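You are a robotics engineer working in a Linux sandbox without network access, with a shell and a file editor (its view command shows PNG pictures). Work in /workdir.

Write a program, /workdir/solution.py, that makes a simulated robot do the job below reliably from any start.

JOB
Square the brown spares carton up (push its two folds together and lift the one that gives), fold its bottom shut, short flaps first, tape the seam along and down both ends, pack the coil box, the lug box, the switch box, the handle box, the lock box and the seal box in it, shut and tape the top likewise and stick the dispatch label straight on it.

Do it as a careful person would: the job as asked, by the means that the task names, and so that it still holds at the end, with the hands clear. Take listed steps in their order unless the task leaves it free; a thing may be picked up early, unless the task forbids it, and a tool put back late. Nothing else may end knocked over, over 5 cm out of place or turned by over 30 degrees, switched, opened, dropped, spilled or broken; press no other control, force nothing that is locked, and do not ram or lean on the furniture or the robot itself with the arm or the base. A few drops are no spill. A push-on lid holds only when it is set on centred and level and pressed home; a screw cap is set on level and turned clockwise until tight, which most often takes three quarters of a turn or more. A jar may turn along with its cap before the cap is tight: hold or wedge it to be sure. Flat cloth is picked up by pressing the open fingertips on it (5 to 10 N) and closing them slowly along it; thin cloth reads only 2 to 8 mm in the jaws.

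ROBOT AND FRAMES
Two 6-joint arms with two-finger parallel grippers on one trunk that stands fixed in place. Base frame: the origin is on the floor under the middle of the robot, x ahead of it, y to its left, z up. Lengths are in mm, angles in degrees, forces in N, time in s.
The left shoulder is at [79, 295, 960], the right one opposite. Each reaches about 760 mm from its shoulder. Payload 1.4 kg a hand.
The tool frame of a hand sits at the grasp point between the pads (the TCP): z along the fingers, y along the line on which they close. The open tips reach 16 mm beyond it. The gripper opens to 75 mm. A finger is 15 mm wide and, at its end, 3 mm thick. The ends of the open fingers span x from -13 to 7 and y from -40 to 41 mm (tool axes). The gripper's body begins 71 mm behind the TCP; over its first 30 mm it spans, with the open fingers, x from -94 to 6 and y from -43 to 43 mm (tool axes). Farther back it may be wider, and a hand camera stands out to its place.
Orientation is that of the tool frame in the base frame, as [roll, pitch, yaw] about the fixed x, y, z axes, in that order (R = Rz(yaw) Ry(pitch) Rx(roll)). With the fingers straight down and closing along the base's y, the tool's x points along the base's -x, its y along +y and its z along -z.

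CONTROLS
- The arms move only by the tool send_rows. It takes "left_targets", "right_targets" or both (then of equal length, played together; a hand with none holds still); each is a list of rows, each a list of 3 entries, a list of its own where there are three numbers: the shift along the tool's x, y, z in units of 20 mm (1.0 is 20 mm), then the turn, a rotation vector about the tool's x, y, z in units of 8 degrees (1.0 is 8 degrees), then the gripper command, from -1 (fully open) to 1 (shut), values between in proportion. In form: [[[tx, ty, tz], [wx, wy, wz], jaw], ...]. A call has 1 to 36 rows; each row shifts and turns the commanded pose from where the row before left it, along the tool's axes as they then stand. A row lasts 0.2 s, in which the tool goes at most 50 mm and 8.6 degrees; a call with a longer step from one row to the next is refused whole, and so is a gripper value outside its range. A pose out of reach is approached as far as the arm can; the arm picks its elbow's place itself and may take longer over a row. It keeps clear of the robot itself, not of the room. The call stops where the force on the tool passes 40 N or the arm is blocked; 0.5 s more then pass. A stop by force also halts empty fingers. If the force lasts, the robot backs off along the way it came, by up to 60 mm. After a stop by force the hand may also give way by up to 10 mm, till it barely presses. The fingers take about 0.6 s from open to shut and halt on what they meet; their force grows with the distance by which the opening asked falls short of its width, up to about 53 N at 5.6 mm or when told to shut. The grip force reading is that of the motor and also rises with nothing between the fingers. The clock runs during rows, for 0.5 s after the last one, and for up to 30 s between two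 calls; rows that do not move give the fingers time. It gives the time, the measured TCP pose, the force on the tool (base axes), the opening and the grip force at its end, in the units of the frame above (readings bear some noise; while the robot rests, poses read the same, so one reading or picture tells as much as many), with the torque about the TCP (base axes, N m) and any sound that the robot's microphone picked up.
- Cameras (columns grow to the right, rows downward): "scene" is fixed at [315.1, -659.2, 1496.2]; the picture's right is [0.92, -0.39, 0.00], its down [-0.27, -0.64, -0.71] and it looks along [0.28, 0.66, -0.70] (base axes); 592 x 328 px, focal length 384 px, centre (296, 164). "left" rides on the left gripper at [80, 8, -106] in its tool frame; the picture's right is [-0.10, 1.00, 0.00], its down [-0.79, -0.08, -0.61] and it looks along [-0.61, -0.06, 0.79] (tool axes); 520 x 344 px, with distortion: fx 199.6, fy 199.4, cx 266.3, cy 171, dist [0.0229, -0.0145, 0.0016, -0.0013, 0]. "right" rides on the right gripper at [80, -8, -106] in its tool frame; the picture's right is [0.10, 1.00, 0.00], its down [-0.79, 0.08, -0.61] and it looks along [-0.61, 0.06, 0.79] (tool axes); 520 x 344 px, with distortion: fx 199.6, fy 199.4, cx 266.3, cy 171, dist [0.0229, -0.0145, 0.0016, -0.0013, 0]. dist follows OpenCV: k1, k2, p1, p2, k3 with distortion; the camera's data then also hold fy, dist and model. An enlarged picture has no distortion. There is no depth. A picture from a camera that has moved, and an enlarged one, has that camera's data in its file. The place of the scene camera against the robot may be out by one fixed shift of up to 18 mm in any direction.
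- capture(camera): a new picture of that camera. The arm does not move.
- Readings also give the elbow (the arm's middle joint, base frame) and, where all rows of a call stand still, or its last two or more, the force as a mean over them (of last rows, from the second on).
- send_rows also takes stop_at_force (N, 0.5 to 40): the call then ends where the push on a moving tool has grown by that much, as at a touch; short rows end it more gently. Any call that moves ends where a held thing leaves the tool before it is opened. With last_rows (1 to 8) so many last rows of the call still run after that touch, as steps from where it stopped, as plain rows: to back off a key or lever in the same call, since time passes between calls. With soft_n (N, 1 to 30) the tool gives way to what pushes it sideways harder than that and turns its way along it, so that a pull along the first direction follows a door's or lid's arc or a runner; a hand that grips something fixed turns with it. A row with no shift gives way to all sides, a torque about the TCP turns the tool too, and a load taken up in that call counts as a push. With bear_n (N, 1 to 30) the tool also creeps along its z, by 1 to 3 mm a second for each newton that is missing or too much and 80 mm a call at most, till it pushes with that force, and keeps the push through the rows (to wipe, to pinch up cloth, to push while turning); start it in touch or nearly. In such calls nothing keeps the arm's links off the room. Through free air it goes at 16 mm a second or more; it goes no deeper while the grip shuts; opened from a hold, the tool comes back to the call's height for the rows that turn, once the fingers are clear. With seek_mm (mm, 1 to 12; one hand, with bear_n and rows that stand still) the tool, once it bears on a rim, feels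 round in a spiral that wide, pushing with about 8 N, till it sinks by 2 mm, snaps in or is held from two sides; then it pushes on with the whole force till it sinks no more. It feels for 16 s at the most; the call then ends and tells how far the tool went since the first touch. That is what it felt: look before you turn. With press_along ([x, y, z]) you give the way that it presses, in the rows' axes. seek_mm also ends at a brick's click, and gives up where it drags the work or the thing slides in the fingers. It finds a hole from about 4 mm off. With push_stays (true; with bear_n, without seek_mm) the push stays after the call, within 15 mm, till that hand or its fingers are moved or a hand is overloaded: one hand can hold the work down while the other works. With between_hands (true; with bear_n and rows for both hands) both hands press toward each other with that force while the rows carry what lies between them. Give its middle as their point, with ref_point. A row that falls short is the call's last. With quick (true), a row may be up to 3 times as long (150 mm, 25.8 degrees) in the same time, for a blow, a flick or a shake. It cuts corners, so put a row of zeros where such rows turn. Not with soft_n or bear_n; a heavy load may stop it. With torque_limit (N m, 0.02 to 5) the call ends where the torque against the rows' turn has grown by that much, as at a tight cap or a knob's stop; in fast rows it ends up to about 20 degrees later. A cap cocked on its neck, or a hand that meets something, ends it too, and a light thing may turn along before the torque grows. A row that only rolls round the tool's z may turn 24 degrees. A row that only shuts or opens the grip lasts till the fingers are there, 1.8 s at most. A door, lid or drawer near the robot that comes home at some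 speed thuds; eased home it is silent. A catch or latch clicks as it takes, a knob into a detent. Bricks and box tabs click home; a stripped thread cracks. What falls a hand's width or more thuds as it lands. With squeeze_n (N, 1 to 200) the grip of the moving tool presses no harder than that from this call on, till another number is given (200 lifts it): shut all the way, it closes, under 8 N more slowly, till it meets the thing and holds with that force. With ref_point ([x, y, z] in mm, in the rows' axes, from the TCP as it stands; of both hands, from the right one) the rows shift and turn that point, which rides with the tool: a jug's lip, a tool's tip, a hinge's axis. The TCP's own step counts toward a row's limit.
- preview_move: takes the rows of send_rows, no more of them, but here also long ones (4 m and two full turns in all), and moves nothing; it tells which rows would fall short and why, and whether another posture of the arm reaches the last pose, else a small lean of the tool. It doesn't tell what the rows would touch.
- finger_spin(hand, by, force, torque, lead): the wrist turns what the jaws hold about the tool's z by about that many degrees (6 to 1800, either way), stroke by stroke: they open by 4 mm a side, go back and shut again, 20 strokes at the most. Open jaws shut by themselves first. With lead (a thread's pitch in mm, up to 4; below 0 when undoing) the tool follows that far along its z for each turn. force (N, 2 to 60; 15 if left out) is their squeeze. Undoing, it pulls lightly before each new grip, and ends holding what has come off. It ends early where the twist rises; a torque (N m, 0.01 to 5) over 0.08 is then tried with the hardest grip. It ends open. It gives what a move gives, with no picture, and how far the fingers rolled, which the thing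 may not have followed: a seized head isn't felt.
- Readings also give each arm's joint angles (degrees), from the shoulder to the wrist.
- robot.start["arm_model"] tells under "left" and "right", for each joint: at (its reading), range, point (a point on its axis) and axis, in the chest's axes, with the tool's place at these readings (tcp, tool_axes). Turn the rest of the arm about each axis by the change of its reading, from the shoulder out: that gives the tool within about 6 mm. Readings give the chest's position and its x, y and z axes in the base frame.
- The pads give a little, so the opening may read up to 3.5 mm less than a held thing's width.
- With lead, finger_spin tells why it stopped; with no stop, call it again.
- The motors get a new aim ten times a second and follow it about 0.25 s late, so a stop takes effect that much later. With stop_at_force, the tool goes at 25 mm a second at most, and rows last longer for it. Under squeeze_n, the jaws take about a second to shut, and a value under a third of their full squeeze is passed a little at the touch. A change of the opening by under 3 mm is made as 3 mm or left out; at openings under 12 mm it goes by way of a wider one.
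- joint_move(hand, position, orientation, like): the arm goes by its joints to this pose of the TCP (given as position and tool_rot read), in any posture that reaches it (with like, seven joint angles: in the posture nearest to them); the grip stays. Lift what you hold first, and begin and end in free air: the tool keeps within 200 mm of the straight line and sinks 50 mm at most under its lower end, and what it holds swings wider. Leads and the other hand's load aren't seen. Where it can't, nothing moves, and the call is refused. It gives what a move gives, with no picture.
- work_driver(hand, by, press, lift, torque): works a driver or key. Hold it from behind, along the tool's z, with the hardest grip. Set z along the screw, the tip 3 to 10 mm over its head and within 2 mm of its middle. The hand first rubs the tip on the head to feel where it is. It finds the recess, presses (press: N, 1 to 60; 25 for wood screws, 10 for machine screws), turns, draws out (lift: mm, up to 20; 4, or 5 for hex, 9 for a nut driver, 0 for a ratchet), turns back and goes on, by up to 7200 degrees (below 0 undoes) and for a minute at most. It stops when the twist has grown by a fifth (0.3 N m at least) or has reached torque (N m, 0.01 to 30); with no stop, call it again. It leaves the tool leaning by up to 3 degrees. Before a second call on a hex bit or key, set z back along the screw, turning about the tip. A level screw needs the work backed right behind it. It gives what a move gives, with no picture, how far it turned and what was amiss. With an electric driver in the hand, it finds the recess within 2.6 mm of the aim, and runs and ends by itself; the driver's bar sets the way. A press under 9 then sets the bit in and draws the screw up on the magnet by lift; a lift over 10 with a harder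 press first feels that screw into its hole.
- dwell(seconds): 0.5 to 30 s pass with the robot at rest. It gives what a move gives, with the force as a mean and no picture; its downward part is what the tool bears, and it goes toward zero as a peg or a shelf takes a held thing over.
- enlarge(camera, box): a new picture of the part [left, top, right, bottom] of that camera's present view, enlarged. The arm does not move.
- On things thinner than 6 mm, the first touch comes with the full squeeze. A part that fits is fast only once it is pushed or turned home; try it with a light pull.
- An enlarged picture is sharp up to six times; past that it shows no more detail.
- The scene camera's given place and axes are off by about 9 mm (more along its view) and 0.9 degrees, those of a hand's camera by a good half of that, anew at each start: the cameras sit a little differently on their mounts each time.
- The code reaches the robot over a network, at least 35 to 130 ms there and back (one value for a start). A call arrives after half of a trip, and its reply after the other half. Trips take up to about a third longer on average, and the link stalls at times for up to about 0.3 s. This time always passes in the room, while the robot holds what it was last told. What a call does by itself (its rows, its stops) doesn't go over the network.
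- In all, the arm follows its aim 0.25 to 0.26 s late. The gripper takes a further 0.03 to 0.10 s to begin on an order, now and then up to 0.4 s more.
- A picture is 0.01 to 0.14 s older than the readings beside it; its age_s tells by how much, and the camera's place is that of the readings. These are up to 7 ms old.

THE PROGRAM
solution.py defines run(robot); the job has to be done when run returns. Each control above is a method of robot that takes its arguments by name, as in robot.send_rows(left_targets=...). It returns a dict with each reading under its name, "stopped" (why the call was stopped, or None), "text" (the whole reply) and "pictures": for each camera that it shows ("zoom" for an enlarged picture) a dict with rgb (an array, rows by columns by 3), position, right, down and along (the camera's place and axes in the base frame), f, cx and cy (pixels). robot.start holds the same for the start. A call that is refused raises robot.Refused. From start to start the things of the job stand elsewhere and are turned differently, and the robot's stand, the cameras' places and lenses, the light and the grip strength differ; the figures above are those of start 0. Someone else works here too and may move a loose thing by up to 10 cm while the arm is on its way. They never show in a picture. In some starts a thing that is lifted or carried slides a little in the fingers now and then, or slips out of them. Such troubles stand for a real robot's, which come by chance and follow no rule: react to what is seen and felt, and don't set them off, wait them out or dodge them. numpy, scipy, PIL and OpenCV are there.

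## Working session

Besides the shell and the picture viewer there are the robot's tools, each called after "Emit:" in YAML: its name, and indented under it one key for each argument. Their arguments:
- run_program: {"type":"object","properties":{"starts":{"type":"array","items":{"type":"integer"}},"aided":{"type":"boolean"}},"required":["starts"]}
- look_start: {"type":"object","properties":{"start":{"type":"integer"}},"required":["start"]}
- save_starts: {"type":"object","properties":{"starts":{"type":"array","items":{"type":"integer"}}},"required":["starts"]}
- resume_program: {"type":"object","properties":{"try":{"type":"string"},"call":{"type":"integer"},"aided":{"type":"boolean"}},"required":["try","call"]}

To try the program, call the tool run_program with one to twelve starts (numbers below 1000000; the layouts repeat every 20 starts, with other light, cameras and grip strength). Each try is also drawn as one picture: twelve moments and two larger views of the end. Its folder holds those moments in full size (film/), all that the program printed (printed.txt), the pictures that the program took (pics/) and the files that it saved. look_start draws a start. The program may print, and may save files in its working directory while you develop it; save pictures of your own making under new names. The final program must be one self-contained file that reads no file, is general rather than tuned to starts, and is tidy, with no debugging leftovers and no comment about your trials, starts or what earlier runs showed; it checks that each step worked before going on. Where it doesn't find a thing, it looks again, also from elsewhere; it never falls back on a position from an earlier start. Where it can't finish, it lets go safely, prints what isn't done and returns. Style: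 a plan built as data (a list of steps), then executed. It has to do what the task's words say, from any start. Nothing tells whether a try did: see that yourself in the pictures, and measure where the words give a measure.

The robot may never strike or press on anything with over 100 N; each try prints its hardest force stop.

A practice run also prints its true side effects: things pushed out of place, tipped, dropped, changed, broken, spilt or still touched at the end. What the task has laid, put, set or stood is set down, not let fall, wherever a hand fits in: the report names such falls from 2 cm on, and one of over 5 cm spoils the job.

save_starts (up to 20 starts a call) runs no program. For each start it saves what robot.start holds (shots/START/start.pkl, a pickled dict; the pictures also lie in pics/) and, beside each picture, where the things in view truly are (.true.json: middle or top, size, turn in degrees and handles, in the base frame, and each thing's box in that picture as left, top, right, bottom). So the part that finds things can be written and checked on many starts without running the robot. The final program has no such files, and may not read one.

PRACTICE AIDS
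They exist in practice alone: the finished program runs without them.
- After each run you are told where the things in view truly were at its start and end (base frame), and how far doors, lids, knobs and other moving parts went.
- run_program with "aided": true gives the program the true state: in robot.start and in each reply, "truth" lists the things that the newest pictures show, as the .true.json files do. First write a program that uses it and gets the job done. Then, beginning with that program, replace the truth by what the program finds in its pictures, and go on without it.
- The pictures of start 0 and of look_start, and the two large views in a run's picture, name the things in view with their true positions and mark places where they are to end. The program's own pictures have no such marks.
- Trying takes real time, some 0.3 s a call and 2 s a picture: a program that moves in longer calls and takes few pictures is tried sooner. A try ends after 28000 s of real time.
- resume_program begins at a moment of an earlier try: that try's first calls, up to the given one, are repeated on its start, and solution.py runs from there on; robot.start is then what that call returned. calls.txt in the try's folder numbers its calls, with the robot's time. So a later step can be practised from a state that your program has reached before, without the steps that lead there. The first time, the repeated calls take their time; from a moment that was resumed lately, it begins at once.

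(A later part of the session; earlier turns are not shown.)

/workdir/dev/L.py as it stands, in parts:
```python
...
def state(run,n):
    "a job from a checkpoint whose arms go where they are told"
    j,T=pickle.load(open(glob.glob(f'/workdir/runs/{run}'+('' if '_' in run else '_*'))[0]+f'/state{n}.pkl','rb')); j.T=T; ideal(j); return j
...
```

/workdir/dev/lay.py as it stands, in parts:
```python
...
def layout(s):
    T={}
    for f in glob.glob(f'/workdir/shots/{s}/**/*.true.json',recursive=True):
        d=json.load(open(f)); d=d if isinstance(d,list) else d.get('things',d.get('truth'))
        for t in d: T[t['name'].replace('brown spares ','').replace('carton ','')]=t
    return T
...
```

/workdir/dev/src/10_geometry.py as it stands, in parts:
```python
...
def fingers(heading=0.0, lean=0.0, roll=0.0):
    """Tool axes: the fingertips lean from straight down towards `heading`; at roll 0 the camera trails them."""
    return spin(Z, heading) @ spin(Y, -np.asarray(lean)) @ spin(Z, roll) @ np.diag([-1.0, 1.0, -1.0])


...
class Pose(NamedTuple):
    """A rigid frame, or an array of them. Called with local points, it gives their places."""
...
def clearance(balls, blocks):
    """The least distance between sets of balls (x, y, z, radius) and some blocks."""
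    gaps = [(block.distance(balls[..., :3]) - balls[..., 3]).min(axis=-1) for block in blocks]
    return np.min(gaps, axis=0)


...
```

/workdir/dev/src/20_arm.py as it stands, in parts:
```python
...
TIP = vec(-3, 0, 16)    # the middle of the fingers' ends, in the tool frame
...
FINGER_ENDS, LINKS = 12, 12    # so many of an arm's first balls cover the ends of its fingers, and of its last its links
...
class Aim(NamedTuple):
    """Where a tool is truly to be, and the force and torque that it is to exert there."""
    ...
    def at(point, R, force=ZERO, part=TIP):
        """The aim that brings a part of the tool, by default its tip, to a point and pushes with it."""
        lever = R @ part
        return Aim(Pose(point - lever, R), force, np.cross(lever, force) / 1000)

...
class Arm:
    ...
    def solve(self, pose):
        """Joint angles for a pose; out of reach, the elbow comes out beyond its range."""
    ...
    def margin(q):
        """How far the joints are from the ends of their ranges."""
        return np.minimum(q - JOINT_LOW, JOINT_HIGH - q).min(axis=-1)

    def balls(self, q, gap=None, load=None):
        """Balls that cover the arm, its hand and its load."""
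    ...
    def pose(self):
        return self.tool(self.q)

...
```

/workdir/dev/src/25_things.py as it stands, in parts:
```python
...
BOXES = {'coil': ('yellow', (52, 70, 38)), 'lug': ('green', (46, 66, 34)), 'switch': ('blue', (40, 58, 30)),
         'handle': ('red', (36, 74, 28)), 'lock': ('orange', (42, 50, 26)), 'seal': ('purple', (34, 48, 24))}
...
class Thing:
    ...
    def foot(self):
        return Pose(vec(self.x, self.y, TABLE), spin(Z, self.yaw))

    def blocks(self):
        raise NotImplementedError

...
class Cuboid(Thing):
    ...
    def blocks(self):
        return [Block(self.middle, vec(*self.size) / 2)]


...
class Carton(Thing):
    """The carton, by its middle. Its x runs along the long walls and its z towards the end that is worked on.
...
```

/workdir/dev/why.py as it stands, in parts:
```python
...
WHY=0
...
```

```bash
cd /workdir/dev; cat src/70_taping.py src/90_plan.py; ls; cat b.py; cat ed.py; cat L.py; cat lay.py; cat lg
```

```text
# ------------------------------------------------------------------------------------------------- the tape gun

GUN_WEIGHT, GUN_CENTRE, HANDLE = 4.0, vec(-18, -15, 0), vec(-85, -27, -3)
GUN_BALLS = ([(x, -27, 0, 17) for x in (-180, -150, -120)] + [(30 * cos(a), 30 * sin(a), 0, 33) for a in range(0, 360, 60)]
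             + [(x, y, z, r) for x, y, r in ((72, -45, 22), (104, -60, 14)) for z in (-15, 15)])
TAPING_GRIP = Pose(HANDLE, fingers(0, 15, 180))
TURNING_GRIPS = [Pose(HANDLE, fingers(0, lean)) for lean in (0, 10, 20, 30)]


@dataclass(frozen=True)
class HeldGun:
    """The gun in a tool, by how far it has shifted and turned in the jaws."""
    tool: Pose
    x: float = 0.0
    z: float = 0.0
    roll: float = 0.0
    pitch: float = 0.0

    @property
    def in_tool(self):
        slip = Pose(HANDLE + (self.x, 0, self.z), spin(Y, self.pitch) @ spin(X, self.roll)) @ Pose(-HANDLE)
        return TAPING_GRIP.inverse() @ slip

    def solids(self):
        return Gun.outline(self.tool @ self.in_tool)


def gun_load(in_tool):
    return Load(tuple(placed(in_tool, GUN_BALLS)), GUN_WEIGHT, in_tool(GUN_CENTRE))


def locate_gun(job):
    views = []
    for q in SURVEY[:2]:
        job.swing(job.right, q)
        views.append(job.cameras.take(job.right))
    job.things['gun'] = find_gun(views + [job.cameras.take()])
    return job.things['gun']


def handle_way(job, grip, *places):
    """The way to the gun's handle in one place and on to further ones."""
    aims = [Aim(place.middle @ grip) for place in places]
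    return Way(job.right, [aims[0].shifted(70 * Z), *aims, aims[-1].shifted(70 * Z)], 62, note=grip)


def grasp_gun(job, way):
    """Take hold of the handle after a last look at it."""
    planned = job.things['gun']
    job.begin(way)
    evidence = Evidence([job.cameras.take(job.right)], 'tape blue', 'table')
    gun = evidence.fit([planned], x=4, y=4, yaw=2)
    if evidence.support(gun) < 0.8 or not gun.is_near(planned, 15, 8):
        raise Trouble('the tape gun has been moved')
    grasp = Aim(gun.middle @ way.note)
    job.rig.move({job.right: [grasp.shifted(35 * Z), grasp]}, 15)
    job.rig.settle(job.right)
    if not 18 < job.rig.grip(job.right, 0) < 32:
        raise Trouble('the jaws missed the handle')


def shift_gun(job, goal):
    """Lead the gun over the table to another place."""
    ways = [handle_way(job, grip, job.things['gun'], goal) for grip in TURNING_GRIPS]
    way = needed(job.choose(ways, ['gun']), 'turn the tape gun')
    grasp_gun(job, way)
    job.right.load = gun_load(way.note.inverse())
    job.rig.move({job.right: [aim.shifted(10 * Z) for aim in (job.right.aim, way.aims[-2])]}, 12)
    release_gun(job, way, goal)


def release_gun(job, way, place):
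    job.rig.settle(job.right)
    job.rig.move({job.right: [way.aims[-2]]}, 6)
    weight, job.right.load = job.right.load, Load()
    lever = job.right.aim.pose.R @ weight.centre
    job.right.aim = Aim(job.right.aim.pose, weight.weight * Z, np.cross(lever, weight.weight * Z) / 1000)
    job.rig.move({job.right: [way.aims[-2]]}, 6)
    job.rig.grip(job.right, way.gap)
    job.follow([way], -1, speed=20)
    job.things['gun'] = place


def handy_place(job):
    """A place near its own where the gun can be taken and left with the grip for taping."""
    home = job.gun_place
    places = [(home.moved_to(home.x + x, home.y + y, home.yaw + turn), norm(vec(x, y)) / 200 + turn / 150)
              for x, y, turn in itertools.product((0, -25, -50), (0, 25, 50, 75), range(0, 61, 10))]
    ways = [handle_way(job, TAPING_GRIP, place)._replace(cost=cost, note=place) for place, cost in places
            if place.x > job.edge + 80]
    return needed(job.choose(ways, ['gun'], [[TRUNK]] * 3), 'take the tape gun').note


def fetch_gun(job):
    if job.rate(handle_way(job, TAPING_GRIP, locate_gun(job)), ['gun']) < 0.2:
        shift_gun(job, handy_place(job))
    grasp_gun(job, handle_way(job, TAPING_GRIP, job.things['gun']))
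    del job.things['gun']
    job.held_gun = HeldGun(job.right.pose)
    job.right.load = gun_load(job.held_gun.in_tool)
    job.rig.move({job.right: [job.right.aim.shifted(90 * Z)]}, 12)
    job.rest(job.right)


def see_held_gun(job):
    """See how the gun sits in the jaws."""
    if not has_gun(job):
        raise Trouble('the tape gun has slipped out of the jaws')
    job.right.load = job.right.load._replace(balls=())
    guess = replace(job.held_gun, tool=job.right.pose)
    evidence = Evidence(job.look(guess, 20, (None, job.right)), 'tape blue', 'table carton pale dark')
    job.held_gun = evidence.fit([guess], x=3, z=3, roll=2, pitch=2)
    job.right.load = gun_load(job.held_gun.in_tool)


def has_gun(job):
    return job.right.load.weight > 0 and job.rig.opening(job.right) > 15


def lay_gun_down(job):
    place = handy_place(job)
    see_held_gun(job)
    way = handle_way(job, job.held_gun.in_tool.inverse(), place)
    job.begin(way)
    job.rig.move({job.right: [way.aims[1].shifted(12 * Z)]}, 12)
    release_gun(job, way, place)


def gun_down(job):
    return not job.right.load.weight and locate_gun(job).is_near(handy_place(job), 40, 20)


# ------------------------------------------------------------------------------------------------------ taping

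ROLLING_FORCE = 7
ROLLING = LONG_HINGE + BOARD / 2 + ROLLER_RADIUS    # the height of the roller's axis on the seam
BESIDE = LENGTH / 2 + BOARD + ROLLER_RADIUS         # and how far out it is on an end wall


class Stretch(NamedTuple):
    """A part of the tape's course: where the roller's axis goes in the carton's frame and how the gun leans there."""
    start: np.ndarray
    end: np.ndarray
    normal: np.ndarray
    leans: tuple


STRETCHES = {'right half': Stretch(vec(106, 0, ROLLING), vec(0, 0, ROLLING), Z, (-10, -25, 5)),
             'left half': Stretch(vec(10, 0, ROLLING), vec(-106, 0, ROLLING), Z, (10, 0, 20)),
             'right end': Stretch(vec(BESIDE, 0, -5), vec(BESIDE, 0, 43), X, (-22, -32, -15)),
             'left end': Stretch(vec(-BESIDE, 0, 43), vec(-BESIDE, 0, -5), -X, (58, 54, 50))}


def rolling_ways(job, stretch):
    middle, gun = job.carton.middle, job.held_gun.in_tool
    normal = middle.R @ stretch.normal
    for rank, lean in enumerate(stretch.leans):
        R = middle.R @ spin(Y, -lean) @ np.column_stack([-Z, X, -Y]) @ gun.R.T
        first, last = (Aim.at(middle(point), R, -ROLLING_FORCE * normal, gun(ROLLER)) for point in stretch[:2])
        aims = [first.relaxed().shifted(25 * normal), first.relaxed(), first, last, last.relaxed(),
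                last.relaxed().shifted(25 * normal)]
        yield Way(job.right, aims, cost=rank / 10, note=lean)


def shutting_ways(job):
    """Ways to press both long flaps down with the open left hand."""
    for lean in (38, 46, 54):
        R = fingers(job.carton.yaw, lean)
        aims = [Aim.against(job.carton.lid((-64, 0, height)), R, -Z, force)
                for height, force in ((75, 0), (40, 0), (20, 10), (0, 20), (0, 24), (0, 18))]
        if job.carton.front == 90:
            aims[2:5] = aims[5].relaxed(), aims[5], aims[5]
        yield Way(job.left, aims, OPEN, lean / 100)


def steadying_ways(job):
    """Ways to hold the carton down by its back flap."""
    for along, toe, lean in itertools.product((0, 30), (0, 25, 50), (35, 50, 62)):
        press = Aim.against(job.carton.lid((along, 52, 0)), fingers(job.carton.yaw - toe, lean), -Z, 18)
        yield Way(job.left, [press.relaxed().shifted(40 * Z), press.relaxed()] + [press] * 4, cost=lean / 200)


def tape(job, name):
    """Roll a stretch of tape on while the left hand holds the carton down."""
    stretch, rig = STRETCHES[name], job.rig
    holds = steadying_ways(job) if name.startswith('left') else shutting_ways(job)
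    hold, way = needed(job.choose_pair([*holds, *rolling_ways(job, stretch)], ['carton']), f'tape the {name}')
    job.begin(*[way] * (job.carton.front == 90), hold)
    job.follow([hold], 1, speed=10)
    job.update_carton(front=90, back=90, left=90, right=90)
    job.begin(way)
    see_held_gun(job)
    _, touch, first, last, *leaving = next(rolling_ways(job, stretch._replace(leans=[way.note]))).aims
    pressed = hold.aims[-1]
    braced = Aim.at(pressed.pose(TIP), pressed.pose.R, pressed.force - 0.6 * first.force * (1, 1, 0))
    rig.move({job.left: [pressed, braced], job.right: [touch, first]}, 8)
    normal, count = unit(first.force), int(norm(stretch.end - stretch.start) / 18) + 2
    stroke = [first.towards(last, share) for share in (*np.linspace(0, 1, count), 1)]
    rig.track({job.right: stroke}, 8, job.held_gun.in_tool(ROLLER), np.eye(3) - np.outer(normal, normal))
    rig.move({job.left: [pressed], job.right: leaving}, 10)
    rig.move({job.left: [pressed.relaxed(), hold.aims[0]]}, 12)


def taped_share(job, stretch):
    """The share of a stretch that some camera sees in a stronger colour than the card beside it."""
    middle = job.carton.middle
    along = np.linspace(stretch.start, stretch.end, 13)[1:-1, None] - ROLLER_RADIUS * stretch.normal
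    points = middle(along + vec(-11, 11, -42, 42)[:, None] * Y)
    seen = []
    for view in job.look(job.carton, 0):
        if unit(view.pose.p - points[0, 0]) @ middle.R @ stretch.normal > 0.08:
            red, green, blue = np.moveaxis(view.sample(cv2.blur(view.rgb, (3, 3)), points) + 1, -1, 0)
            tint = np.log(red ** 2 / green / blue)
            seen.append((tint[:, :2].min(axis=1) - tint[:, 2:].mean(axis=1)) * view.sample(view.free, points).min(axis=1))
    log('   tint',*[I(100*s) for s in seen])
    return np.mean(np.max(seen, axis=0) > 0.12) if seen else 0


def taped(job, name):
    if name == 'right half':
        carton = see_carton(job, [replace(job.carton, front=55, back=55)], corner=2)
        if carton.front < 90:
            return False
    else:
        see_carton(job)
    return taped_share(job, STRETCHES[name]) > 0.8


# ---------------------------------------------------------------------------------------------------- the plan

class Step(NamedTuple):
    name: str
    act: Callable
    done: Callable    # looks or feels whether the step has worked
    args: tuple = ()
    tries: int = 4


PLAN = [
    Step('find everything', survey, all_found),
    Step('make room', make_room, room_made),
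    Step('slide the flat carton into reach', slide_flat, flat_in_place),
    Step('push the folds together', open_up, opened),
    Step('square the carton up', overbend, square),
    Step('turn its bottom up', stand_up, standing),
    Step('fold the short bottom flaps', fold_short, short_folded),
    Step('turn the carton', turn_aslant, aslant),
    Step('fold the long bottom flaps', fold_long, long_folded),
    Step('fetch the tape gun', fetch_gun, has_gun),
    *(Step(f'tape the {name} of the bottom', tape, taped, (name,)) for name in STRETCHES),
    Step('lay the tape gun down', lay_gun_down, gun_down),
    Step('turn the carton back', turn_across, across),
    Step('lay it down', lay_down, lying),
    Step('stand it on its bottom', stand_up, standing),
]


L.py
b.py
ba0.py
ba1.py
dry.py
dry2.py
e1.py
e10.py
e11.py
e12.py
e13.py
e14.py
e15.py
e2.py
e3.py
e4.py
e5.py
e6.py
e7.py
e8.py
e9.py
ed.py
f1.py
g1.py
g2.py
g3.py
go.py
kin.py
lay.py
lg
lib0.py
mk.sh
mont.py
ortho0.py
s1.py
src
t1.py
t2.py
t3.py
t4.py
tail.py
why.py
x_.py
"b.py EXP [RUN CALL] : build a dev solution.py"
import sys,glob,base64,zlib
extra=''.join(a+'\n' for a in sys.argv if '=' in a); sys.argv=[a for a in sys.argv if '=' not in a]
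src=''.join(open(f).read() for f in sorted(glob.glob('/workdir/dev/src/*.py')))
if sys.argv[1]=='final': out=src.rstrip()+'\n'
else:
    res=None
    if len(sys.argv)>2:
        d=glob.glob(f'/workdir/runs/{sys.argv[2]}'+('' if '_' in sys.argv[2] else '_*'))[0]; res=(int(sys.argv[3]),base64.b64encode(zlib.compress(open(f'{d}/state{sys.argv[3]}.pkl','rb').read())))
    out="__name__='L';"+src+f'RESUME={res!r}\n'+open('/workdir/dev/tail.py').read()+open('/workdir/dev/why.py').read()+open(f'/workdir/dev/{sys.argv[1]}.py').read()+extra
compile(out,'s','exec'); open('/workdir/solution.py','w').write(out)
import glob
def sub(a,b,n=1):
    hits=[f for f in glob.glob('/workdir/dev/src/*.py') if a in open(f).read()]
    c=sum(open(f).read().count(a) for f in hits)
    assert c==n or (n==0 and c),(c,a)
    for f in hits: s=open(f).read(); open(f,'w').write(s.replace(a,b))
def redef(start,new):
    "replace the def/class that begins with `start` (with its indentation)"
    hits=[f for f in glob.glob('/workdir/dev/src/*.py') if '\n'+start in open(f).read()]; assert len(hits)==1,(hits,start)
    L=open(hits[0]).read().split('\n'); ii=[i for i,l in enumerate(L) if l.startswith(start)]; assert len(ii)==1; i=ii[0]; ind=len(start)-len(start.lstrip()); j=i+1
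    while j<len(L) and (not L[j].strip() or len(L[j])-len(L[j].lstrip())>ind): j+=1
    if new:
        while not L[j-1].strip(): j-=1
    open(hits[0],'w').write('\n'.join(L[:i]+(new.strip('\n').split('\n') if new else [])+L[j:]))
import glob,pickle,json,sys,os,time
exec(compile(''.join(open(f).read() for f in sorted(glob.glob('/workdir/dev/src/*.py'))),'src','exec'))
np.set_printoptions(precision=1,suppress=True,linewidth=170)
def I(v): return '('+','.join('%d'%round(x) for x in v)+')'
def loadviews(run): return pickle.load(open(glob.glob(f'/workdir/runs/{run}'+('' if '_' in run else '_*'))[0]+'/views.pkl','rb'))
def mont(ims,cols,sc=1,out='/workdir/pics/m.png'):
    ims=[cv2.resize(i,None,fx=sc,fy=sc,interpolation=cv2.INTER_AREA if sc<1 else cv2.INTER_CUBIC) for i in ims]; ims=[i if i.ndim==3 else np.dstack([i]*3) for i in ims]
    H=max(i.shape[0] for i in ims);W=max(i.shape[1] for i in ims); M=np.zeros(((len(ims)+cols-1)//cols*H,cols*W,3),np.uint8)
    for k,i in enumerate(ims): M[k//cols*H:k//cols*H+i.shape[0],k%cols*W:k%cols*W+i.shape[1]]=i
    cv2.imwrite(out,M[:,:,::-1])
EDG=[(a,b) for a in range(8) for b in range(a) if bin(a^b).count('1')==1]
def draw(v,blocks,k=1,col=(255,0,0),im=None):
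    im=cv2.resize(v.rgb,None,fx=k,fy=k,interpolation=cv2.INTER_CUBIC) if im is None else im
    for b in blocks:
        if (v.pose.local(b.corners())[:,2]<10).any(): continue
        P=(((v.project(b.corners())+.5)*k-.5)*16).round().astype(int)
        for i,j in EDG: cv2.line(im,tuple(map(int,P[i])),tuple(map(int,P[j])),col,1,cv2.LINE_AA,4)
    return im
def tblock(t): return Block(Pose(vec(*t['centre']),spin(Z,t['yaw'])),vec(*t['size'])/2)
log=print
exec(open('/workdir/dev/why.py').read()); WHY=1
def state(run,n):
    "a job from a checkpoint whose arms go where they are told"
    j,T=pickle.load(open(glob.glob(f'/workdir/runs/{run}'+('' if '_' in run else '_*'))[0]+f'/state{n}.pkl','rb')); j.T=T; ideal(j); return j
def ideal(j):
    def send(commands,**k):
        for a,p in commands.items(): a.command=a.reading=p[-1]
    j.rig.send=send; j.rig.wait=lambda s:0
    globals().update(see_carton=lambda job,*a,**k:(job.rest(),job.carton)[1], locate_box=lambda job,n:job.things[n])
def calls(run,a,b):
    for n,k,r,T in pickle.load(open(glob.glob(f'/workdir/runs/{run}'+('' if '_' in run else '_*'))[0]+'/log.pkl','rb')):
        if a<=n<=b and k in('send_rows','dwell'): print(n,r['t'],*[h[0]+I(r[h+'_position'])+I(r[h+'_ft_force']) for h in('left','right')],T.get('carton',{}).get('centre'),r.get('heard',''))
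def ideal_gun(j):
    def grasp(job,way): job.begin(way); job.rig.move({job.right:way.aims[1:2]})
    globals().update(locate_gun=lambda job:job.things['gun'],grasp_gun=grasp); j.rig.opening=lambda a:25
def dry(j,a,b=None):
    ideal_gun(j); globals().update(see_held_gun=lambda job:0)
    for k,s in list(enumerate(PLAN))[a:b]:
        if WHY: print(k,s.name)
        j.rest(); s.act(j,*s.args)
from L import *
def layout(s):
    T={}
    for f in glob.glob(f'/workdir/shots/{s}/**/*.true.json',recursive=True):
        d=json.load(open(f)); d=d if isinstance(d,list) else d.get('things',d.get('truth'))
        for t in d: T[t['name'].replace('brown spares ','').replace('carton ','')]=t
    return T
def mkjob(s):
    r=lambda:0; r.start=pickle.load(open(f'/workdir/shots/{s}/start.pkl','rb')); j=Job(r)
    for a in j.arms: a.reading=a.tool(REST[a.name]); j.rig.resume(a)
    return j
if __name__=='__main__':
  ims=[]
  for s in range(20):
    T=layout(s); im=np.full((190,330,3),255,np.uint8)
    px=lambda P:np.int32(np.stack([(500-P[...,1])/4,(950-P[...,0])/4],-1))
    for y in range(-800,500,100): cv2.line(im,tuple(map(int,px(vec(200,y)))),tuple(map(int,px(vec(950,y)))),(120,120,255) if y==0 else (225,225,225))
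    for x in range(200,950,100): cv2.line(im,tuple(map(int,px(vec(x,-820)))),tuple(map(int,px(vec(x,500)))),(120,120,255) if x==400 else (225,225,225))
    for n,t in T.items():
        if n=='carton': c=vec(*t['centre'])+75*spin(Z,t['yaw'])@X; B=Carton(c[0],c[1],t['yaw']).blocks(); col=(210,170,110)
        elif n=='blue tape gun': c=vec(*t['centre'])+spin(Z,t['yaw'])@vec(37.5,9.5,0); B=Gun(c[0],c[1],t['yaw']).blocks(); col=(0,0,255)
        elif n.endswith('box') or 'feeder' in n or 'card' in n: B=[tblock(t)]; col=(200,0,0) if 'box' in n else (60,60,60)
        else: continue
        for b in B: cv2.fillConvexPoly(im,cv2.convexHull(px(b.corners())),col)
    cv2.putText(im,str(s),(300,20),0,.5,(0,0,0)); cv2.rectangle(im,(0,0),(329,189),(0,0,0)); ims.append(im)
  mont(ims,4)
#!/bin/bash
n=$(ls /workdir/runs | tail -1 | cut -c1-3); for d in /workdir/runs/${1:-$n}_*; do echo "# $d"; cut -c1-${W:-200} $d/log.txt | grep -v '^ *\^' | tail -${N:-60}; done
```

```bash
cd /workdir/dev; cat tail.py why.py go.py g1.py; ls /workdir/runs | tail -5; ./lg 050; ls /workdir/runs/050_start0 /workdir/runs/050_start0/film
```

```text
# ---- dev harness
import sys,types,pickle,base64,zlib,time,traceback
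np.set_printoptions(precision=1,suppress=True,linewidth=170)
def I(v): return '('+','.join('%d'%round(x) for x in v)+')'
_m=types.ModuleType('L'); _m.__dict__.update(globals()); sys.modules['L']=_m
Rig.__getstate__=lambda s:{k:v for k,v in s.__dict__.items() if k not in('robot','reply')}
TRUTH={}; FRESH={}; LOG=[]; LOGF=open('log.txt','w',buffering=1); VIEWS=[]
def log(*a): print(*a,file=LOGF)
class Spy:
    def __init__(s,r,n): s.r=r; s.start=r.start; s.Refused=r.Refused; s.n=n; s.t=0; s.see(r.start)
    def see(s,r):
        T={t['name'].replace('brown spares ','').replace('carton ',''):t for t in r.get('truth',[])}; TRUTH.update(T); FRESH.update(T); return T
    def __getattr__(s,k):
        def f(**kw):
            s.n+=1; r=getattr(s.r,k)(**kw)
            if k in('send_rows','dwell'): FRESH.clear()
            T=s.see(r); s.t=r.get('t',s.t)
            ex={a:v for a,v in r.items() if not a.startswith(('left_','right_','chest')) and a not in('text','t','truth','pictures','arm_model') and 'joints allow' not in a and 'stopped in' not in a and 'so far' not in a and v is not None}
            if ex and ex.get('heard')!='rip' and k in('send_rows','dwell'): log('  !!',s.n,s.t,str(ex)[:200])
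            LOG.append((s.n,k,{a:v for a,v in r.items() if a not in('text','pictures','truth')},T)); return r
        return f
def st():
    T=FRESH
    return ' '.join('%s=%d'%(''.join(w[0] for w in k.split()[:2]),t['now']) for k,t in sorted(T.items()) if 'now' in t and k!='back wall' and abs(t['now'])>=1 and not(k=='right wall' and 'left wall' in T))+(' c%s %d %d'%(I(T['carton']['centre']),T['carton']['yaw'],T['carton']['tilt']) if 'carton' in T else '')
def show(rig,tag=''):
    log(tag,'#%d'%rig.robot.n,*['%s%s e%s F%s g%d'%(a.name[0],I(a.pose.p),I(a.pose.p-a.aim.pose.p),I(rig.reply[a.name+'_ft_force']),rig.opening(a)) for a in rig.arms],st())
_take=Cameras.take
def _spy_take(s,*a,**k):
    v=_take(s,*a,**k); v.n=s.rig.robot.n; VIEWS.append(v); return v
Cameras.take=_spy_take
def checkpoint(job,tag=''):
    job.rig.wait(.5); n=job.rig.robot.n; pickle.dump((job,TRUTH),open(f'state{n}.pkl','wb')); log('CHECKPOINT',n,tag,'t',job.rig.robot.t)
def dump(name,x): pickle.dump(x,open(name+'.pkl','wb'))
def run(robot):
    robot=Spy(robot,RESUME[0] if RESUME else 0)
    if RESUME:
        job,T=pickle.loads(zlib.decompress(base64.b64decode(RESUME[1]))); TRUTH.update({**T,**TRUTH}); job.rig.robot=robot; job.rig.note(robot.start)
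    else: job=Job(robot)
    try: experiment(job)
    except Exception as e: log(traceback.format_exc()); print('EXC',repr(e)[:200])
    dump('log',LOG); dump('views',(VIEWS,TRUTH,job))
def report(job):
    c=job.carton; t=TRUTH['carton']
    if not hasattr(job,'G'):
        tc=vec(*t['centre'])+75*spin(Z,t['yaw'])@X; job.G=c.foot@Carton(tc[0],tc[1],t['yaw']).foot.inverse()
        log('   edge',job.edge,job.left_end,job.right_end,'gauge',I(c.foot.p-tc),*[a.offset for a in job.arms])
    log('   seen',I((c.x,c.y,c.yaw)),'corner %d'%c.corner,'lying'*c.lying,I((c.front,c.right,c.back,c.left)),'| true',st())
    bad=[(n,I(job.G(TRUTH[n+' box']['centre'])-job.things[n].middle.p)) for n in BOXES if n in job.things and n+' box' in TRUTH and norm(job.G(TRUTH[n+' box']['centre'])-job.things[n].middle.p)>11]
    if bad: log('   boxes off',bad)
    if 'gun' in job.things and 'blue tape gun' in FRESH:
        t=FRESH['blue tape gun']; g=job.things['gun']; e=job.G(t['centre'])-g.middle((-37.5,-9.5,0))
        if norm(e)>7 or abs(g.yaw-t['yaw'])>3: log('   gun off',I(e),g.yaw,t['yaw'])
def _traced(f):
    def g(s,*a,**k):
        try: return f(s,*a,**k)
        finally:
            if VERBOSE: show(s,'    '+f.__name__)
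    return g
VERBOSE=0
Rig.move=_traced(Rig.move)
_wait=Rig.wait
def _w(s,t):
    _wait(s,t)
    if t>3: show(s,'    wait')
Rig.wait=_w
def why(j,w,touching=(),scenes=None):
    a=w.arm; q=w.joints(); B=a.balls(q,w.gap); b=a.balls(q,w.gap,Load())[:,FINGER_ENDS:]; m=np.minimum(q-JOINT_LOW,JOINT_HIGH-q); o=j.rig.other(a)
    near=min([(clearance(B,t.blocks()).min(),n) for n,t in j.things.items() if n not in touching]+[(99,'')])
    own=[clearance(x,s) for x,s in zip(b,scenes)] if scenes else clearance(b,[k for n in touching for k in j.things[n].blocks()]) if touching else []
    return f'{a.name[0]} {w.note if type(w.note) is tuple else ""} cost{w.cost:.2f} margin{I(m.min(1))} q{m.min(0).argmin()+1} {near[1]}={near[0]:.0f} table={clearance(b,[j.table]).min():.0f} own{I(own)} sep={separation(B,o.balls(o.q)).min():.0f}'
def _why(f):
    def g(j,ways,touching=(),scenes=None,**k):
        ways=list(ways); r=f(j,ways,touching,scenes,**k)
        if r is None and touching and ways:
            for a in j.arms:
                ws=[w for w in ways if w.arm is a]
                if ws: log('   NO WAY',why(j,max(ws,key=lambda w:j.rate(w,touching,scenes)),touching,scenes))
        elif r is not None and WHY:
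            for w in ([r] if isinstance(r,Way) else r): log('   way',why(j,w,touching,scenes))
        return r
    return g
WHY=0
Job.choose=_why(Job.choose); Job.choose_pair=_why(Job.choose_pair)
STOP=99
FROM=None
def experiment(job):
    if FROM is not None: job.step=FROM
    while getattr(job,'step',0)<min(STOP,len(PLAN)):
        job.step=getattr(job,'step',0); s=PLAN[job.step]
        for job.attempt in range(TRIES):
            log('==',job.step,s.name,job.attempt); t=time.process_time()
            s.act(job,*s.args); ok=s.done(job,*s.args); report(job); log('   ok',ok,'cpu',round(time.process_time()-t))
            if ok: break
        else: print('FAILED',s.name); return
        job.step+=1; checkpoint(job,s.name)
TRIES=1
STOP=99
def experiment(job):
    while getattr(job,'step',0)<min(STOP,len(PLAN)):
        job.step=getattr(job,'step',0); s=PLAN[job.step]
        for job.attempt in range(TRIES):
            log('==',job.step,s.name,job.attempt); t=time.process_time()
            s.act(job,*s.args); ok=s.done(job,*s.args); report(job); log('   ok',ok,'cpu',round(time.process_time()-t))
            if ok: break
        else: print('FAILED',s.name); return
        job.step+=1; checkpoint(job,s.name)
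TRIES=1
_f=Job.follow
def follow(s,ways,first,last=None,speed=12):
    ii=list(range(len(ways[0].aims))[first:last])
    for k in range(0,len(ii),3): _f(s,ways,ii[k],ii[k:k+3][-1]+1,speed); show(s.rig,'  %d'%ii[k:k+3][-1])
Job.follow=follow
046_start0
047_start0
048_start0
049_start0
050_start0
# /workdir/runs/050_start0
== 17 stand it on its bottom 0
   way l  cost0.00 margin(32,34,34,37,56,69,62,48,23,26,26,29) q3 lug=50 table=28 own(47,17,17,17,17,17,17,17,17,17,17,47) sep=334
   way r  cost0.00 margin(26,22,22,23,34,43,46,37,18,23,23,18) q4 gun=75 table=10 own(47,17,17,17,17,17,17,17,17,17,17,47) sep=444
  1 #372 l(442,-21,821) e(-1,-2,1) F(0,0,0) g0 r(446,-270,819) e(4,1,0) F(0,0,0) g0 bb=90 fb=90 lb=90 lw=90 rb=90 c(463,-145,895) -90 180
  2 #373 l(441,-22,821) e(-2,-3,0) F(0,5,0) g0 r(446,-269,819) e(4,2,0) F(0,-5,0) g0 bb=90 fb=90 lb=90 lw=90 rb=90 c(462,-145,895) -90 180
  3 #374 l(440,-21,829) e(-4,-2,-7) F(0,4,-1) g0 r(444,-267,829) e(2,3,-6) F(1,-4,-2) g0 bb=90 fb=90 lb=90 lw=90 rb=90 c(461,-144,903) -90 179
  4 #375 l(438,-20,840) e(-5,-1,-10) F(0,3,-2) g0 r(441,-267,844) e(-1,4,-5) F(0,-4,-2) g0 bb=90 fb=90 lb=90 lw=90 rb=90 c(477,-142,910) -91 165
  5 #376 l(439,-21,852) e(-5,-2,-4) F(-2,4,-1) g0 r(443,-268,852) e(1,3,-3) F(-1,-4,-1) g0 bb=90 fb=90 lb=90 lw=90 rb=90 c(493,-144,912) -91 152
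  6 #377 l(441,-21,851) e(-4,-2,-4) F(-2,4,1) g0 r(446,-268,852) e(2,3,-2) F(-1,-3,0) g0 bb=90 fb=90 lb=90 lw=90 rb=90 c(509,-144,898) -90 137
  7 #378 l(444,-22,844) e(-3,-3,-4) F(-1,4,0) g0 r(448,-268,843) e(3,3,-4) F(-2,-3,0) g0 bb=90 fb=90 lb=90 lw=90 rb=90 c(522,-144,874) -90 123
  8 #379 l(446,-22,830) e(-3,-3,-4) F(-3,5,0) g0 r(451,-268,828) e(3,3,-6) F(-2,-4,-1) g0 bb=90 fb=90 lb=89 lw=90 rb=89 c(529,-144,841) -89 108
  9 #380 l(450,-22,807) e(1,-3,3) F(-1,4,0) g0 r(452,-268,798) e(4,3,-5) F(-1,-3,0) g0 bb=90 fb=90 lb=89 lw=90 rb=89 c(536,-145,792) -90 90
  10 #381 l(448,-20,799) e(-1,-1,-4) F(0,0,0) g0 r(451,-268,798) e(4,2,-5) F(-1,-1,0) g0 bb=90 fb=90 lb=89 lw=90 rb=89 c(536,-145,792) -90 90
  11 #382 l(447,8,797) e(-2,-3,-7) F(3,-2,-1) g0 r(450,-295,800) e(3,5,-3) F(-2,1,0) g0 bb=90 fb=90 lb=89 lw=90 rb=89 c(536,-145,792) -90 90
   seen (452,-142,-89) corner 89  (0,0,0,0) | true bt=1 lw=90 rb=89 c(536,-145,792) -90 90
   ok True cpu 1
CHECKPOINT 388 stand it on its bottom t 690.0
/workdir/runs/050_start0:
calls.txt
film
film.png
log.pkl
log.txt
pics
printed.txt
solution.py
state388.pkl
views.pkl

/workdir/runs/050_start0/film:
00_360s.png
01_380s.png
02_400s.png
03_423s.png
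04_448s.png
05_471s.png
06_526s.png
07_556s.png
08_589s.png
09_627s.png
10_663s.png
11_690s.png
```

```bash
cd /workdir/dev; python3 lay.py; python3 -c "
from lay import *
T=layout(0)
for k,t in T.items(): print(k,{a:b for a,b in t.items() if a not in('name','box')})
"; ls /workdir /workdir/pics
```

```text
carton {'centre': [493.0, -65.0, 742.0], 'size': [220.0, 101.0, 4.0], 'yaw': -75.0, 'tilt': 0, 'foot_top_z': [740.0, 743.0]}
coil box {'centre': [620.0, 199.0, 759.0], 'size': [52.0, 70.0, 38.0], 'yaw': -93.0, 'tilt': 0, 'foot_top_z': [740.0, 778.0]}
inside {'top': [450.0, -76.0, 818.0], 'size': [208.0, 138.0], 'yaw': -75.0}
lug box {'centre': [615.0, 103.0, 757.0], 'size': [46.0, 66.0, 34.0], 'yaw': 108.0, 'tilt': 0, 'foot_top_z': [740.0, 774.0]}
switch box {'centre': [524.0, 132.0, 755.0], 'size': [40.0, 58.0, 30.0], 'yaw': -177.0, 'tilt': 0, 'foot_top_z': [740.0, 770.0]}
handle box {'centre': [436.0, 208.0, 754.0], 'size': [36.0, 74.0, 28.0], 'yaw': -80.0, 'tilt': 0, 'foot_top_z': [740.0, 768.0]}
lock box {'centre': [573.0, 320.0, 753.0], 'size': [42.0, 50.0, 26.0], 'yaw': -13.0, 'tilt': 0, 'foot_top_z': [740.0, 766.0]}
seal box {'centre': [492.0, 302.0, 752.0], 'size': [34.0, 48.0, 24.0], 'yaw': -3.0, 'tilt': 0, 'foot_top_z': [740.0, 764.0]}
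dispatch label {'centre': [725.0, 154.0, 815.0], 'size': [76.0, 114.0, 0.0], 'yaw': -79.0, 'tilt': 0, 'foot_top_z': [814.0, 816.0]}
front bottom flap {'centre': [407.0, -88.0, 742.0], 'handles': [[370.0, -61.0, 742.0]], 'moves': 'turns', 'axis': [-0.25, 0.97, 0.0], 'pivot': [444.0, -78.0, 742.0], 'now': 0.0, 'shut_open': [90.0, 0.0]}
left bottom flap {'centre': [402.0, -53.0, 748.0], 'handles': [[379.0, -83.0, 749.0]], 'moves': 'turns', 'axis': [0.25, -0.97, 0.03], 'pivot': [439.0, -43.0, 748.0], 'now': 0.0, 'shut_open': [90.0, 0.0]}
back bottom flap {'centre': [445.0, -233.0, 751.0], 'handles': [[425.0, -275.0, 751.0]], 'moves': 'turns', 'axis': [0.25, -0.97, 0.0], 'pivot': [482.0, -223.0, 751.0], 'now': 0.0, 'shut_open': [90.0, 0.0]}
left wall {'centre': [484.0, -31.0, 748.0], 'moves': 'turns', 'axis': [-0.97, -0.25, 0.0], 'pivot': [503.0, -104.0, 749.0], 'now': 2.0, 'shut_open': [90.0, 0.0]}
back wall {'centre': [531.0, -210.0, 751.0], 'moves': 'turns', 'axis': [-0.97, -0.25, 0.0], 'pivot': [559.0, -317.0, 749.0], 'now': 178.0, 'shut_open': [90.0, 0.0]}
left top flap {'centre': [567.0, -10.0, 748.0], 'handles': [[595.0, -2.0, 748.0]], 'moves': 'turns', 'axis': [-0.25, 0.97, -0.03], 'pivot': [530.0, -20.0, 748.0], 'now': 0.0, 'shut_open': [90.0, 0.0]}
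front top flap {'centre': [579.0, -43.0, 742.0], 'handles': [[608.0, -35.0, 742.0]], 'moves': 'turns', 'axis': [0.25, -0.97, 0.0], 'pivot': [542.0, -53.0, 742.0], 'now': 0.0, 'shut_open': [90.0, 0.0]}
/workdir:
dev
log.pkl
pics
runs
shots
solution.py
start0

/workdir/pics:
all_a.png
all_b.png
m.png
```

View /workdir/pics/m.png

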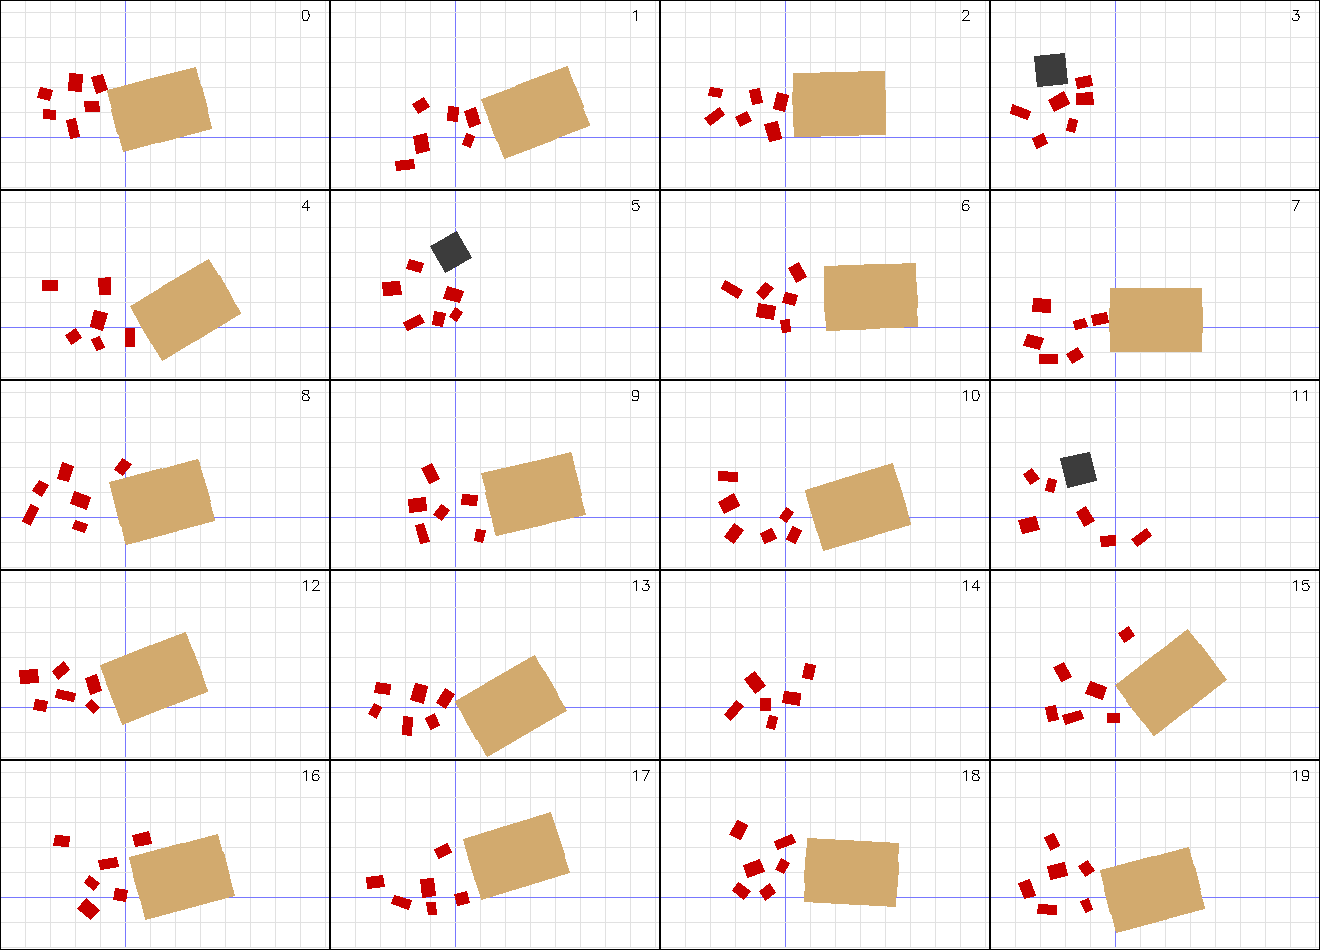

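View /workdir/runs/050_start0/film.png

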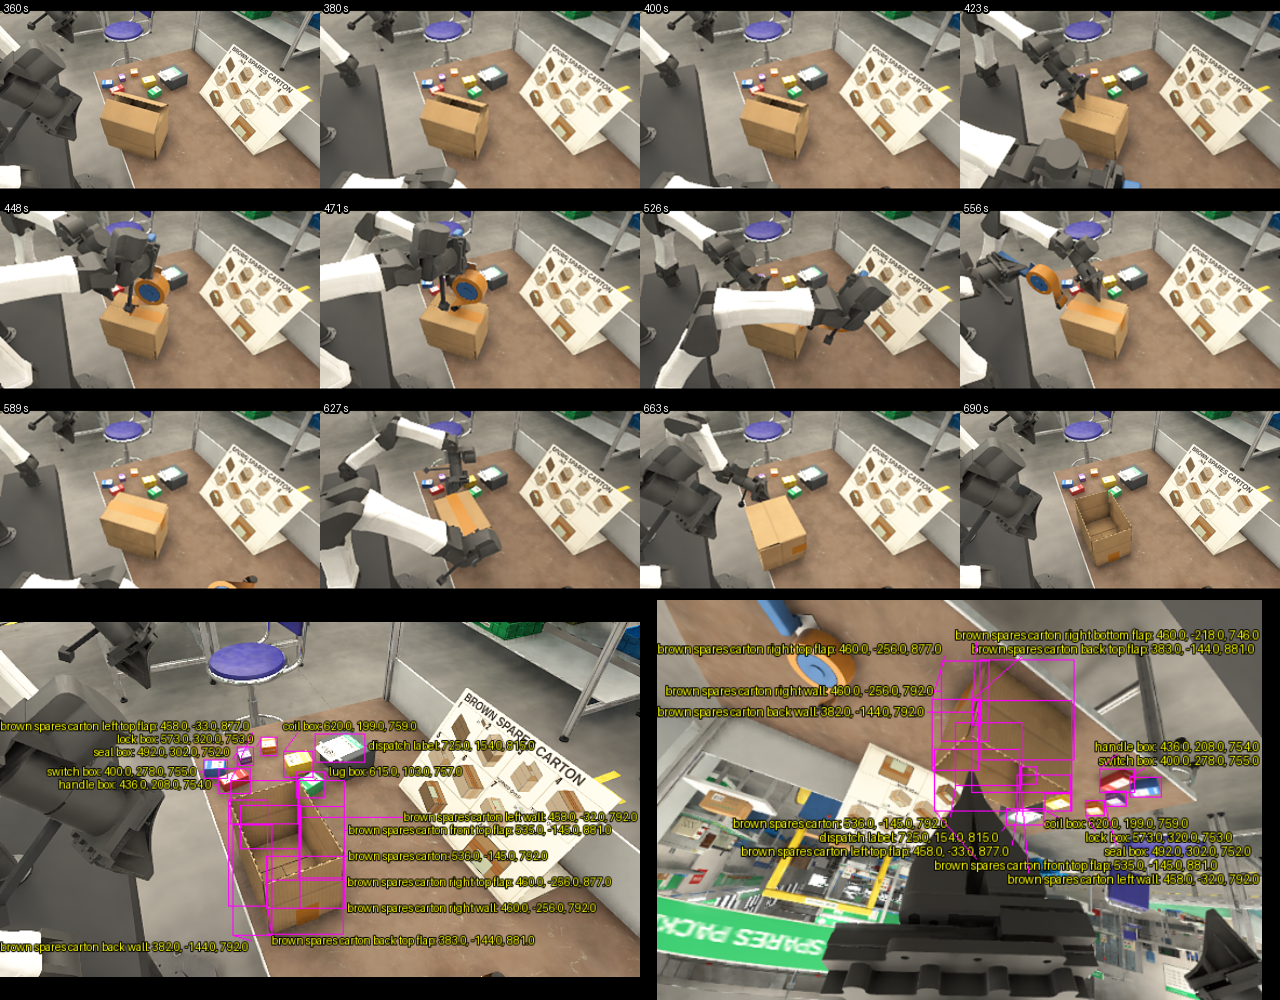

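```bash
cd /workdir/dev; cat > p1.py <<'E'
from L import *
j=state('050',388); WHY=0
for n in BOXES: j.things.pop(n)
for sx,sy,yaw in [(350,-145,-90),(400,-145,-90),(460,-145,-90),(350,-125,-41),(440,-125,-41),(400,0,-90)]:
  c=Carton(sx,sy,yaw,90,False,90); j.things['carton']=c; B=c.blocks()
  print('site',sx,sy,yaw)
  for arm in j.arms:
    for hd in (180,0):
      out=[]
      for u in (-70,-55,-35,0,35,55,70):
        res=[]
        for v in (-30,30):
          best=(-99,0)
          for lean in range(-40,41,4):
            R=c.foot.R@fingers(hd,lean); a=Aim.at(c.foot((u,v,7+15)),R,part=TIP-9*Z); q=arm.solve(Pose(np.array([a.pose.p+h*Z for h in (0,30,60,100,140,190)]),np.array([R]*6)))
            if arm.margin(q).min()<4: continue
            r=clearance(arm.balls(q,48)[:,FINGER_ENDS:],B).min(); best=max(best,(r,lean))
          res.append(best)
        out.append('%4d:%s'%(u,'/'.join('%d@%d'%b if b[0]>-99 else '-' for b in res)))
      print(' ',arm.name[0],hd,' '.join(o.ljust(20) for o in out))
E
python3 p1.py
```

```text
site 350 -145 -90
  l 180  -70:-/-              -55:-/-              -35:-/-                0:-/-               35:-/-               55:-/-               70:-/-            
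  l 0  -70:-9@12/-9@20      -55:-9@16/-9@24      -35:-9@28/-9@24        0:-9@24/-10@40      35:-10@28/-19@40     55:-9@32/-           70:-9@36/-        
  r 180  -70:-9@36/-10@28     -55:-9@20/-9@28      -35:-9@20/-10@28       0:-10@4/-10@24      35:-10@4/-9@24       55:-10@4/-10@20      70:-10@-4/-10@16  
  r 0  -70:-10@-36/-25@-40  -55:-10@-32/-24@-40  -35:-10@-28/-21@-8     0:-10@-8/-18@0      35:-10@8/-9@-40      55:-10@-20/-10@-20   70:-11@-16/-11@-16
site 400 -145 -90
  l 180  -70:-/-              -55:-/-              -35:-/-                0:-/-               35:-/-               55:-/-               70:-/-            
  l 0  -70:-9@20/-18@28     -55:-10@24/-20@32    -35:-9@24/-23@36       0:-9@32/-9@40       35:-16@36/-          55:-10@40/-          70:-/-            
  r 180  -70:-9@28/-10@28     -55:-10@32/-9@28     -35:-9@8/-10@28        0:-9@40/-10@24      35:-9@-12/-10@16     55:-9@8/-10@16       70:-10@8/-10@16   
  r 0  -70:-9@-28/-23@-12   -55:-9@-20/-20@-4    -35:-9@-20/-19@0       0:-10@4/-17@4       35:-10@16/-10@-36    55:-10@-20/-10@-20   70:-11@-16/-11@-16
site 460 -145 -90
  l 180  -70:-/-              -55:-/-              -35:-/-                0:-/-               35:-/-               55:-/-               70:-/-            
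  l 0  -70:-18@28/-         -55:-20@32/-         -35:-23@36/-           0:-9@40/-           35:-/-               55:-/-               70:-/-            
  r 180  -70:-9@36/-9@28      -55:-9@36/-9@20      -35:-9@20/-10@24       0:-9@32/-10@24      35:-9@4/-10@16       55:-9@8/-10@16       70:-9@8/-10@16    
  r 0  -70:-9@-32/-21@-8    -55:-9@-20/-21@-8    -35:-10@-16/-20@-8     0:-10@4/-17@0       35:-10@16/-10@-36    55:-9@-24/-10@-20    70:-11@-16/-11@-16
site 350 -125 -41
  l 180  -70:-/-              -55:-/-              -35:-/-                0:-/-               35:-/-               55:-/-               70:-/-            
  l 0  -70:-10@16/-9@20     -55:-9@12/-9@16      -35:-9@16/-9@28        0:-9@32/-10@40      35:-12@32/-10@28     55:-10@40/-9@40      70:-9@40/-9@40    
  r 180  -70:-9@36/-11@-16    -55:-9@-20/-9@-20    -35:-9@-36/-10@-40     0:-10@-12/-15@4     35:-10@-12/-16@4     55:-10@-28/-17@4     70:-9@-12/-18@0   
  r 0  -70:-10@0/-11@12     -55:-10@-20/-11@16   -35:-9@16/-10@16       0:-9@24/-11@24      35:-9@24/-9@20       55:-10@20/-10@20     70:-10@28/-9@28   
site 440 -125 -41
  l 180  -70:-/-              -55:-/-              -35:-/-                0:-/-               35:-/-               55:-/-               70:-/-            
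  l 0  -70:-10@20/-9@16     -55:-9@24/-10@24     -35:-10@28/-9@24       0:-10@32/-9@32      35:-19@40/-19@40     55:-/-               70:-/-            
  r 180  -70:-11@-16/-11@-16  -55:-9@-20/-9@-24    -35:-9@-40/-10@-36     0:-9@4/-17@0        35:-9@-28/-18@0      55:-10@-20/-20@-4    70:-10@-32/-21@-8 
  r 0  -70:-10@0/-10@16     -55:-9@24/-10@16     -35:-9@16/-10@16       0:-9@36/-10@24      35:-9@24/-9@16       55:-10@32/-9@24      70:-9@32/-9@28    
site 400 0 -90
  l 180  -70:-12@-36/-11@-16  -55:-12@-40/-9@-24   -35:-/-9@-40           0:-/-               35:-/-               55:-/-               70:-/-            
  l 0  -70:-9@8/-9@16       -55:-9@8/-9@16       -35:-9@28/-9@16        0:-9@36/-10@32      35:-10@24/-10@24     55:-10@28/-10@40     70:-10@40/-9@28   
  r 180  -70:-10@36/-9@36     -55:-9@28/-9@24      -35:-10@24/-10@28      0:-10@36/-9@24      35:-9@4/-10@28       55:-10@12/-10@20     70:-9@0/-10@20    
  r 0  -70:-/-              -55:-/-              -35:-/-                0:-/-               35:-/-10@-36         55:-12@-40/-10@-24   70:-12@-36/-11@-16
```

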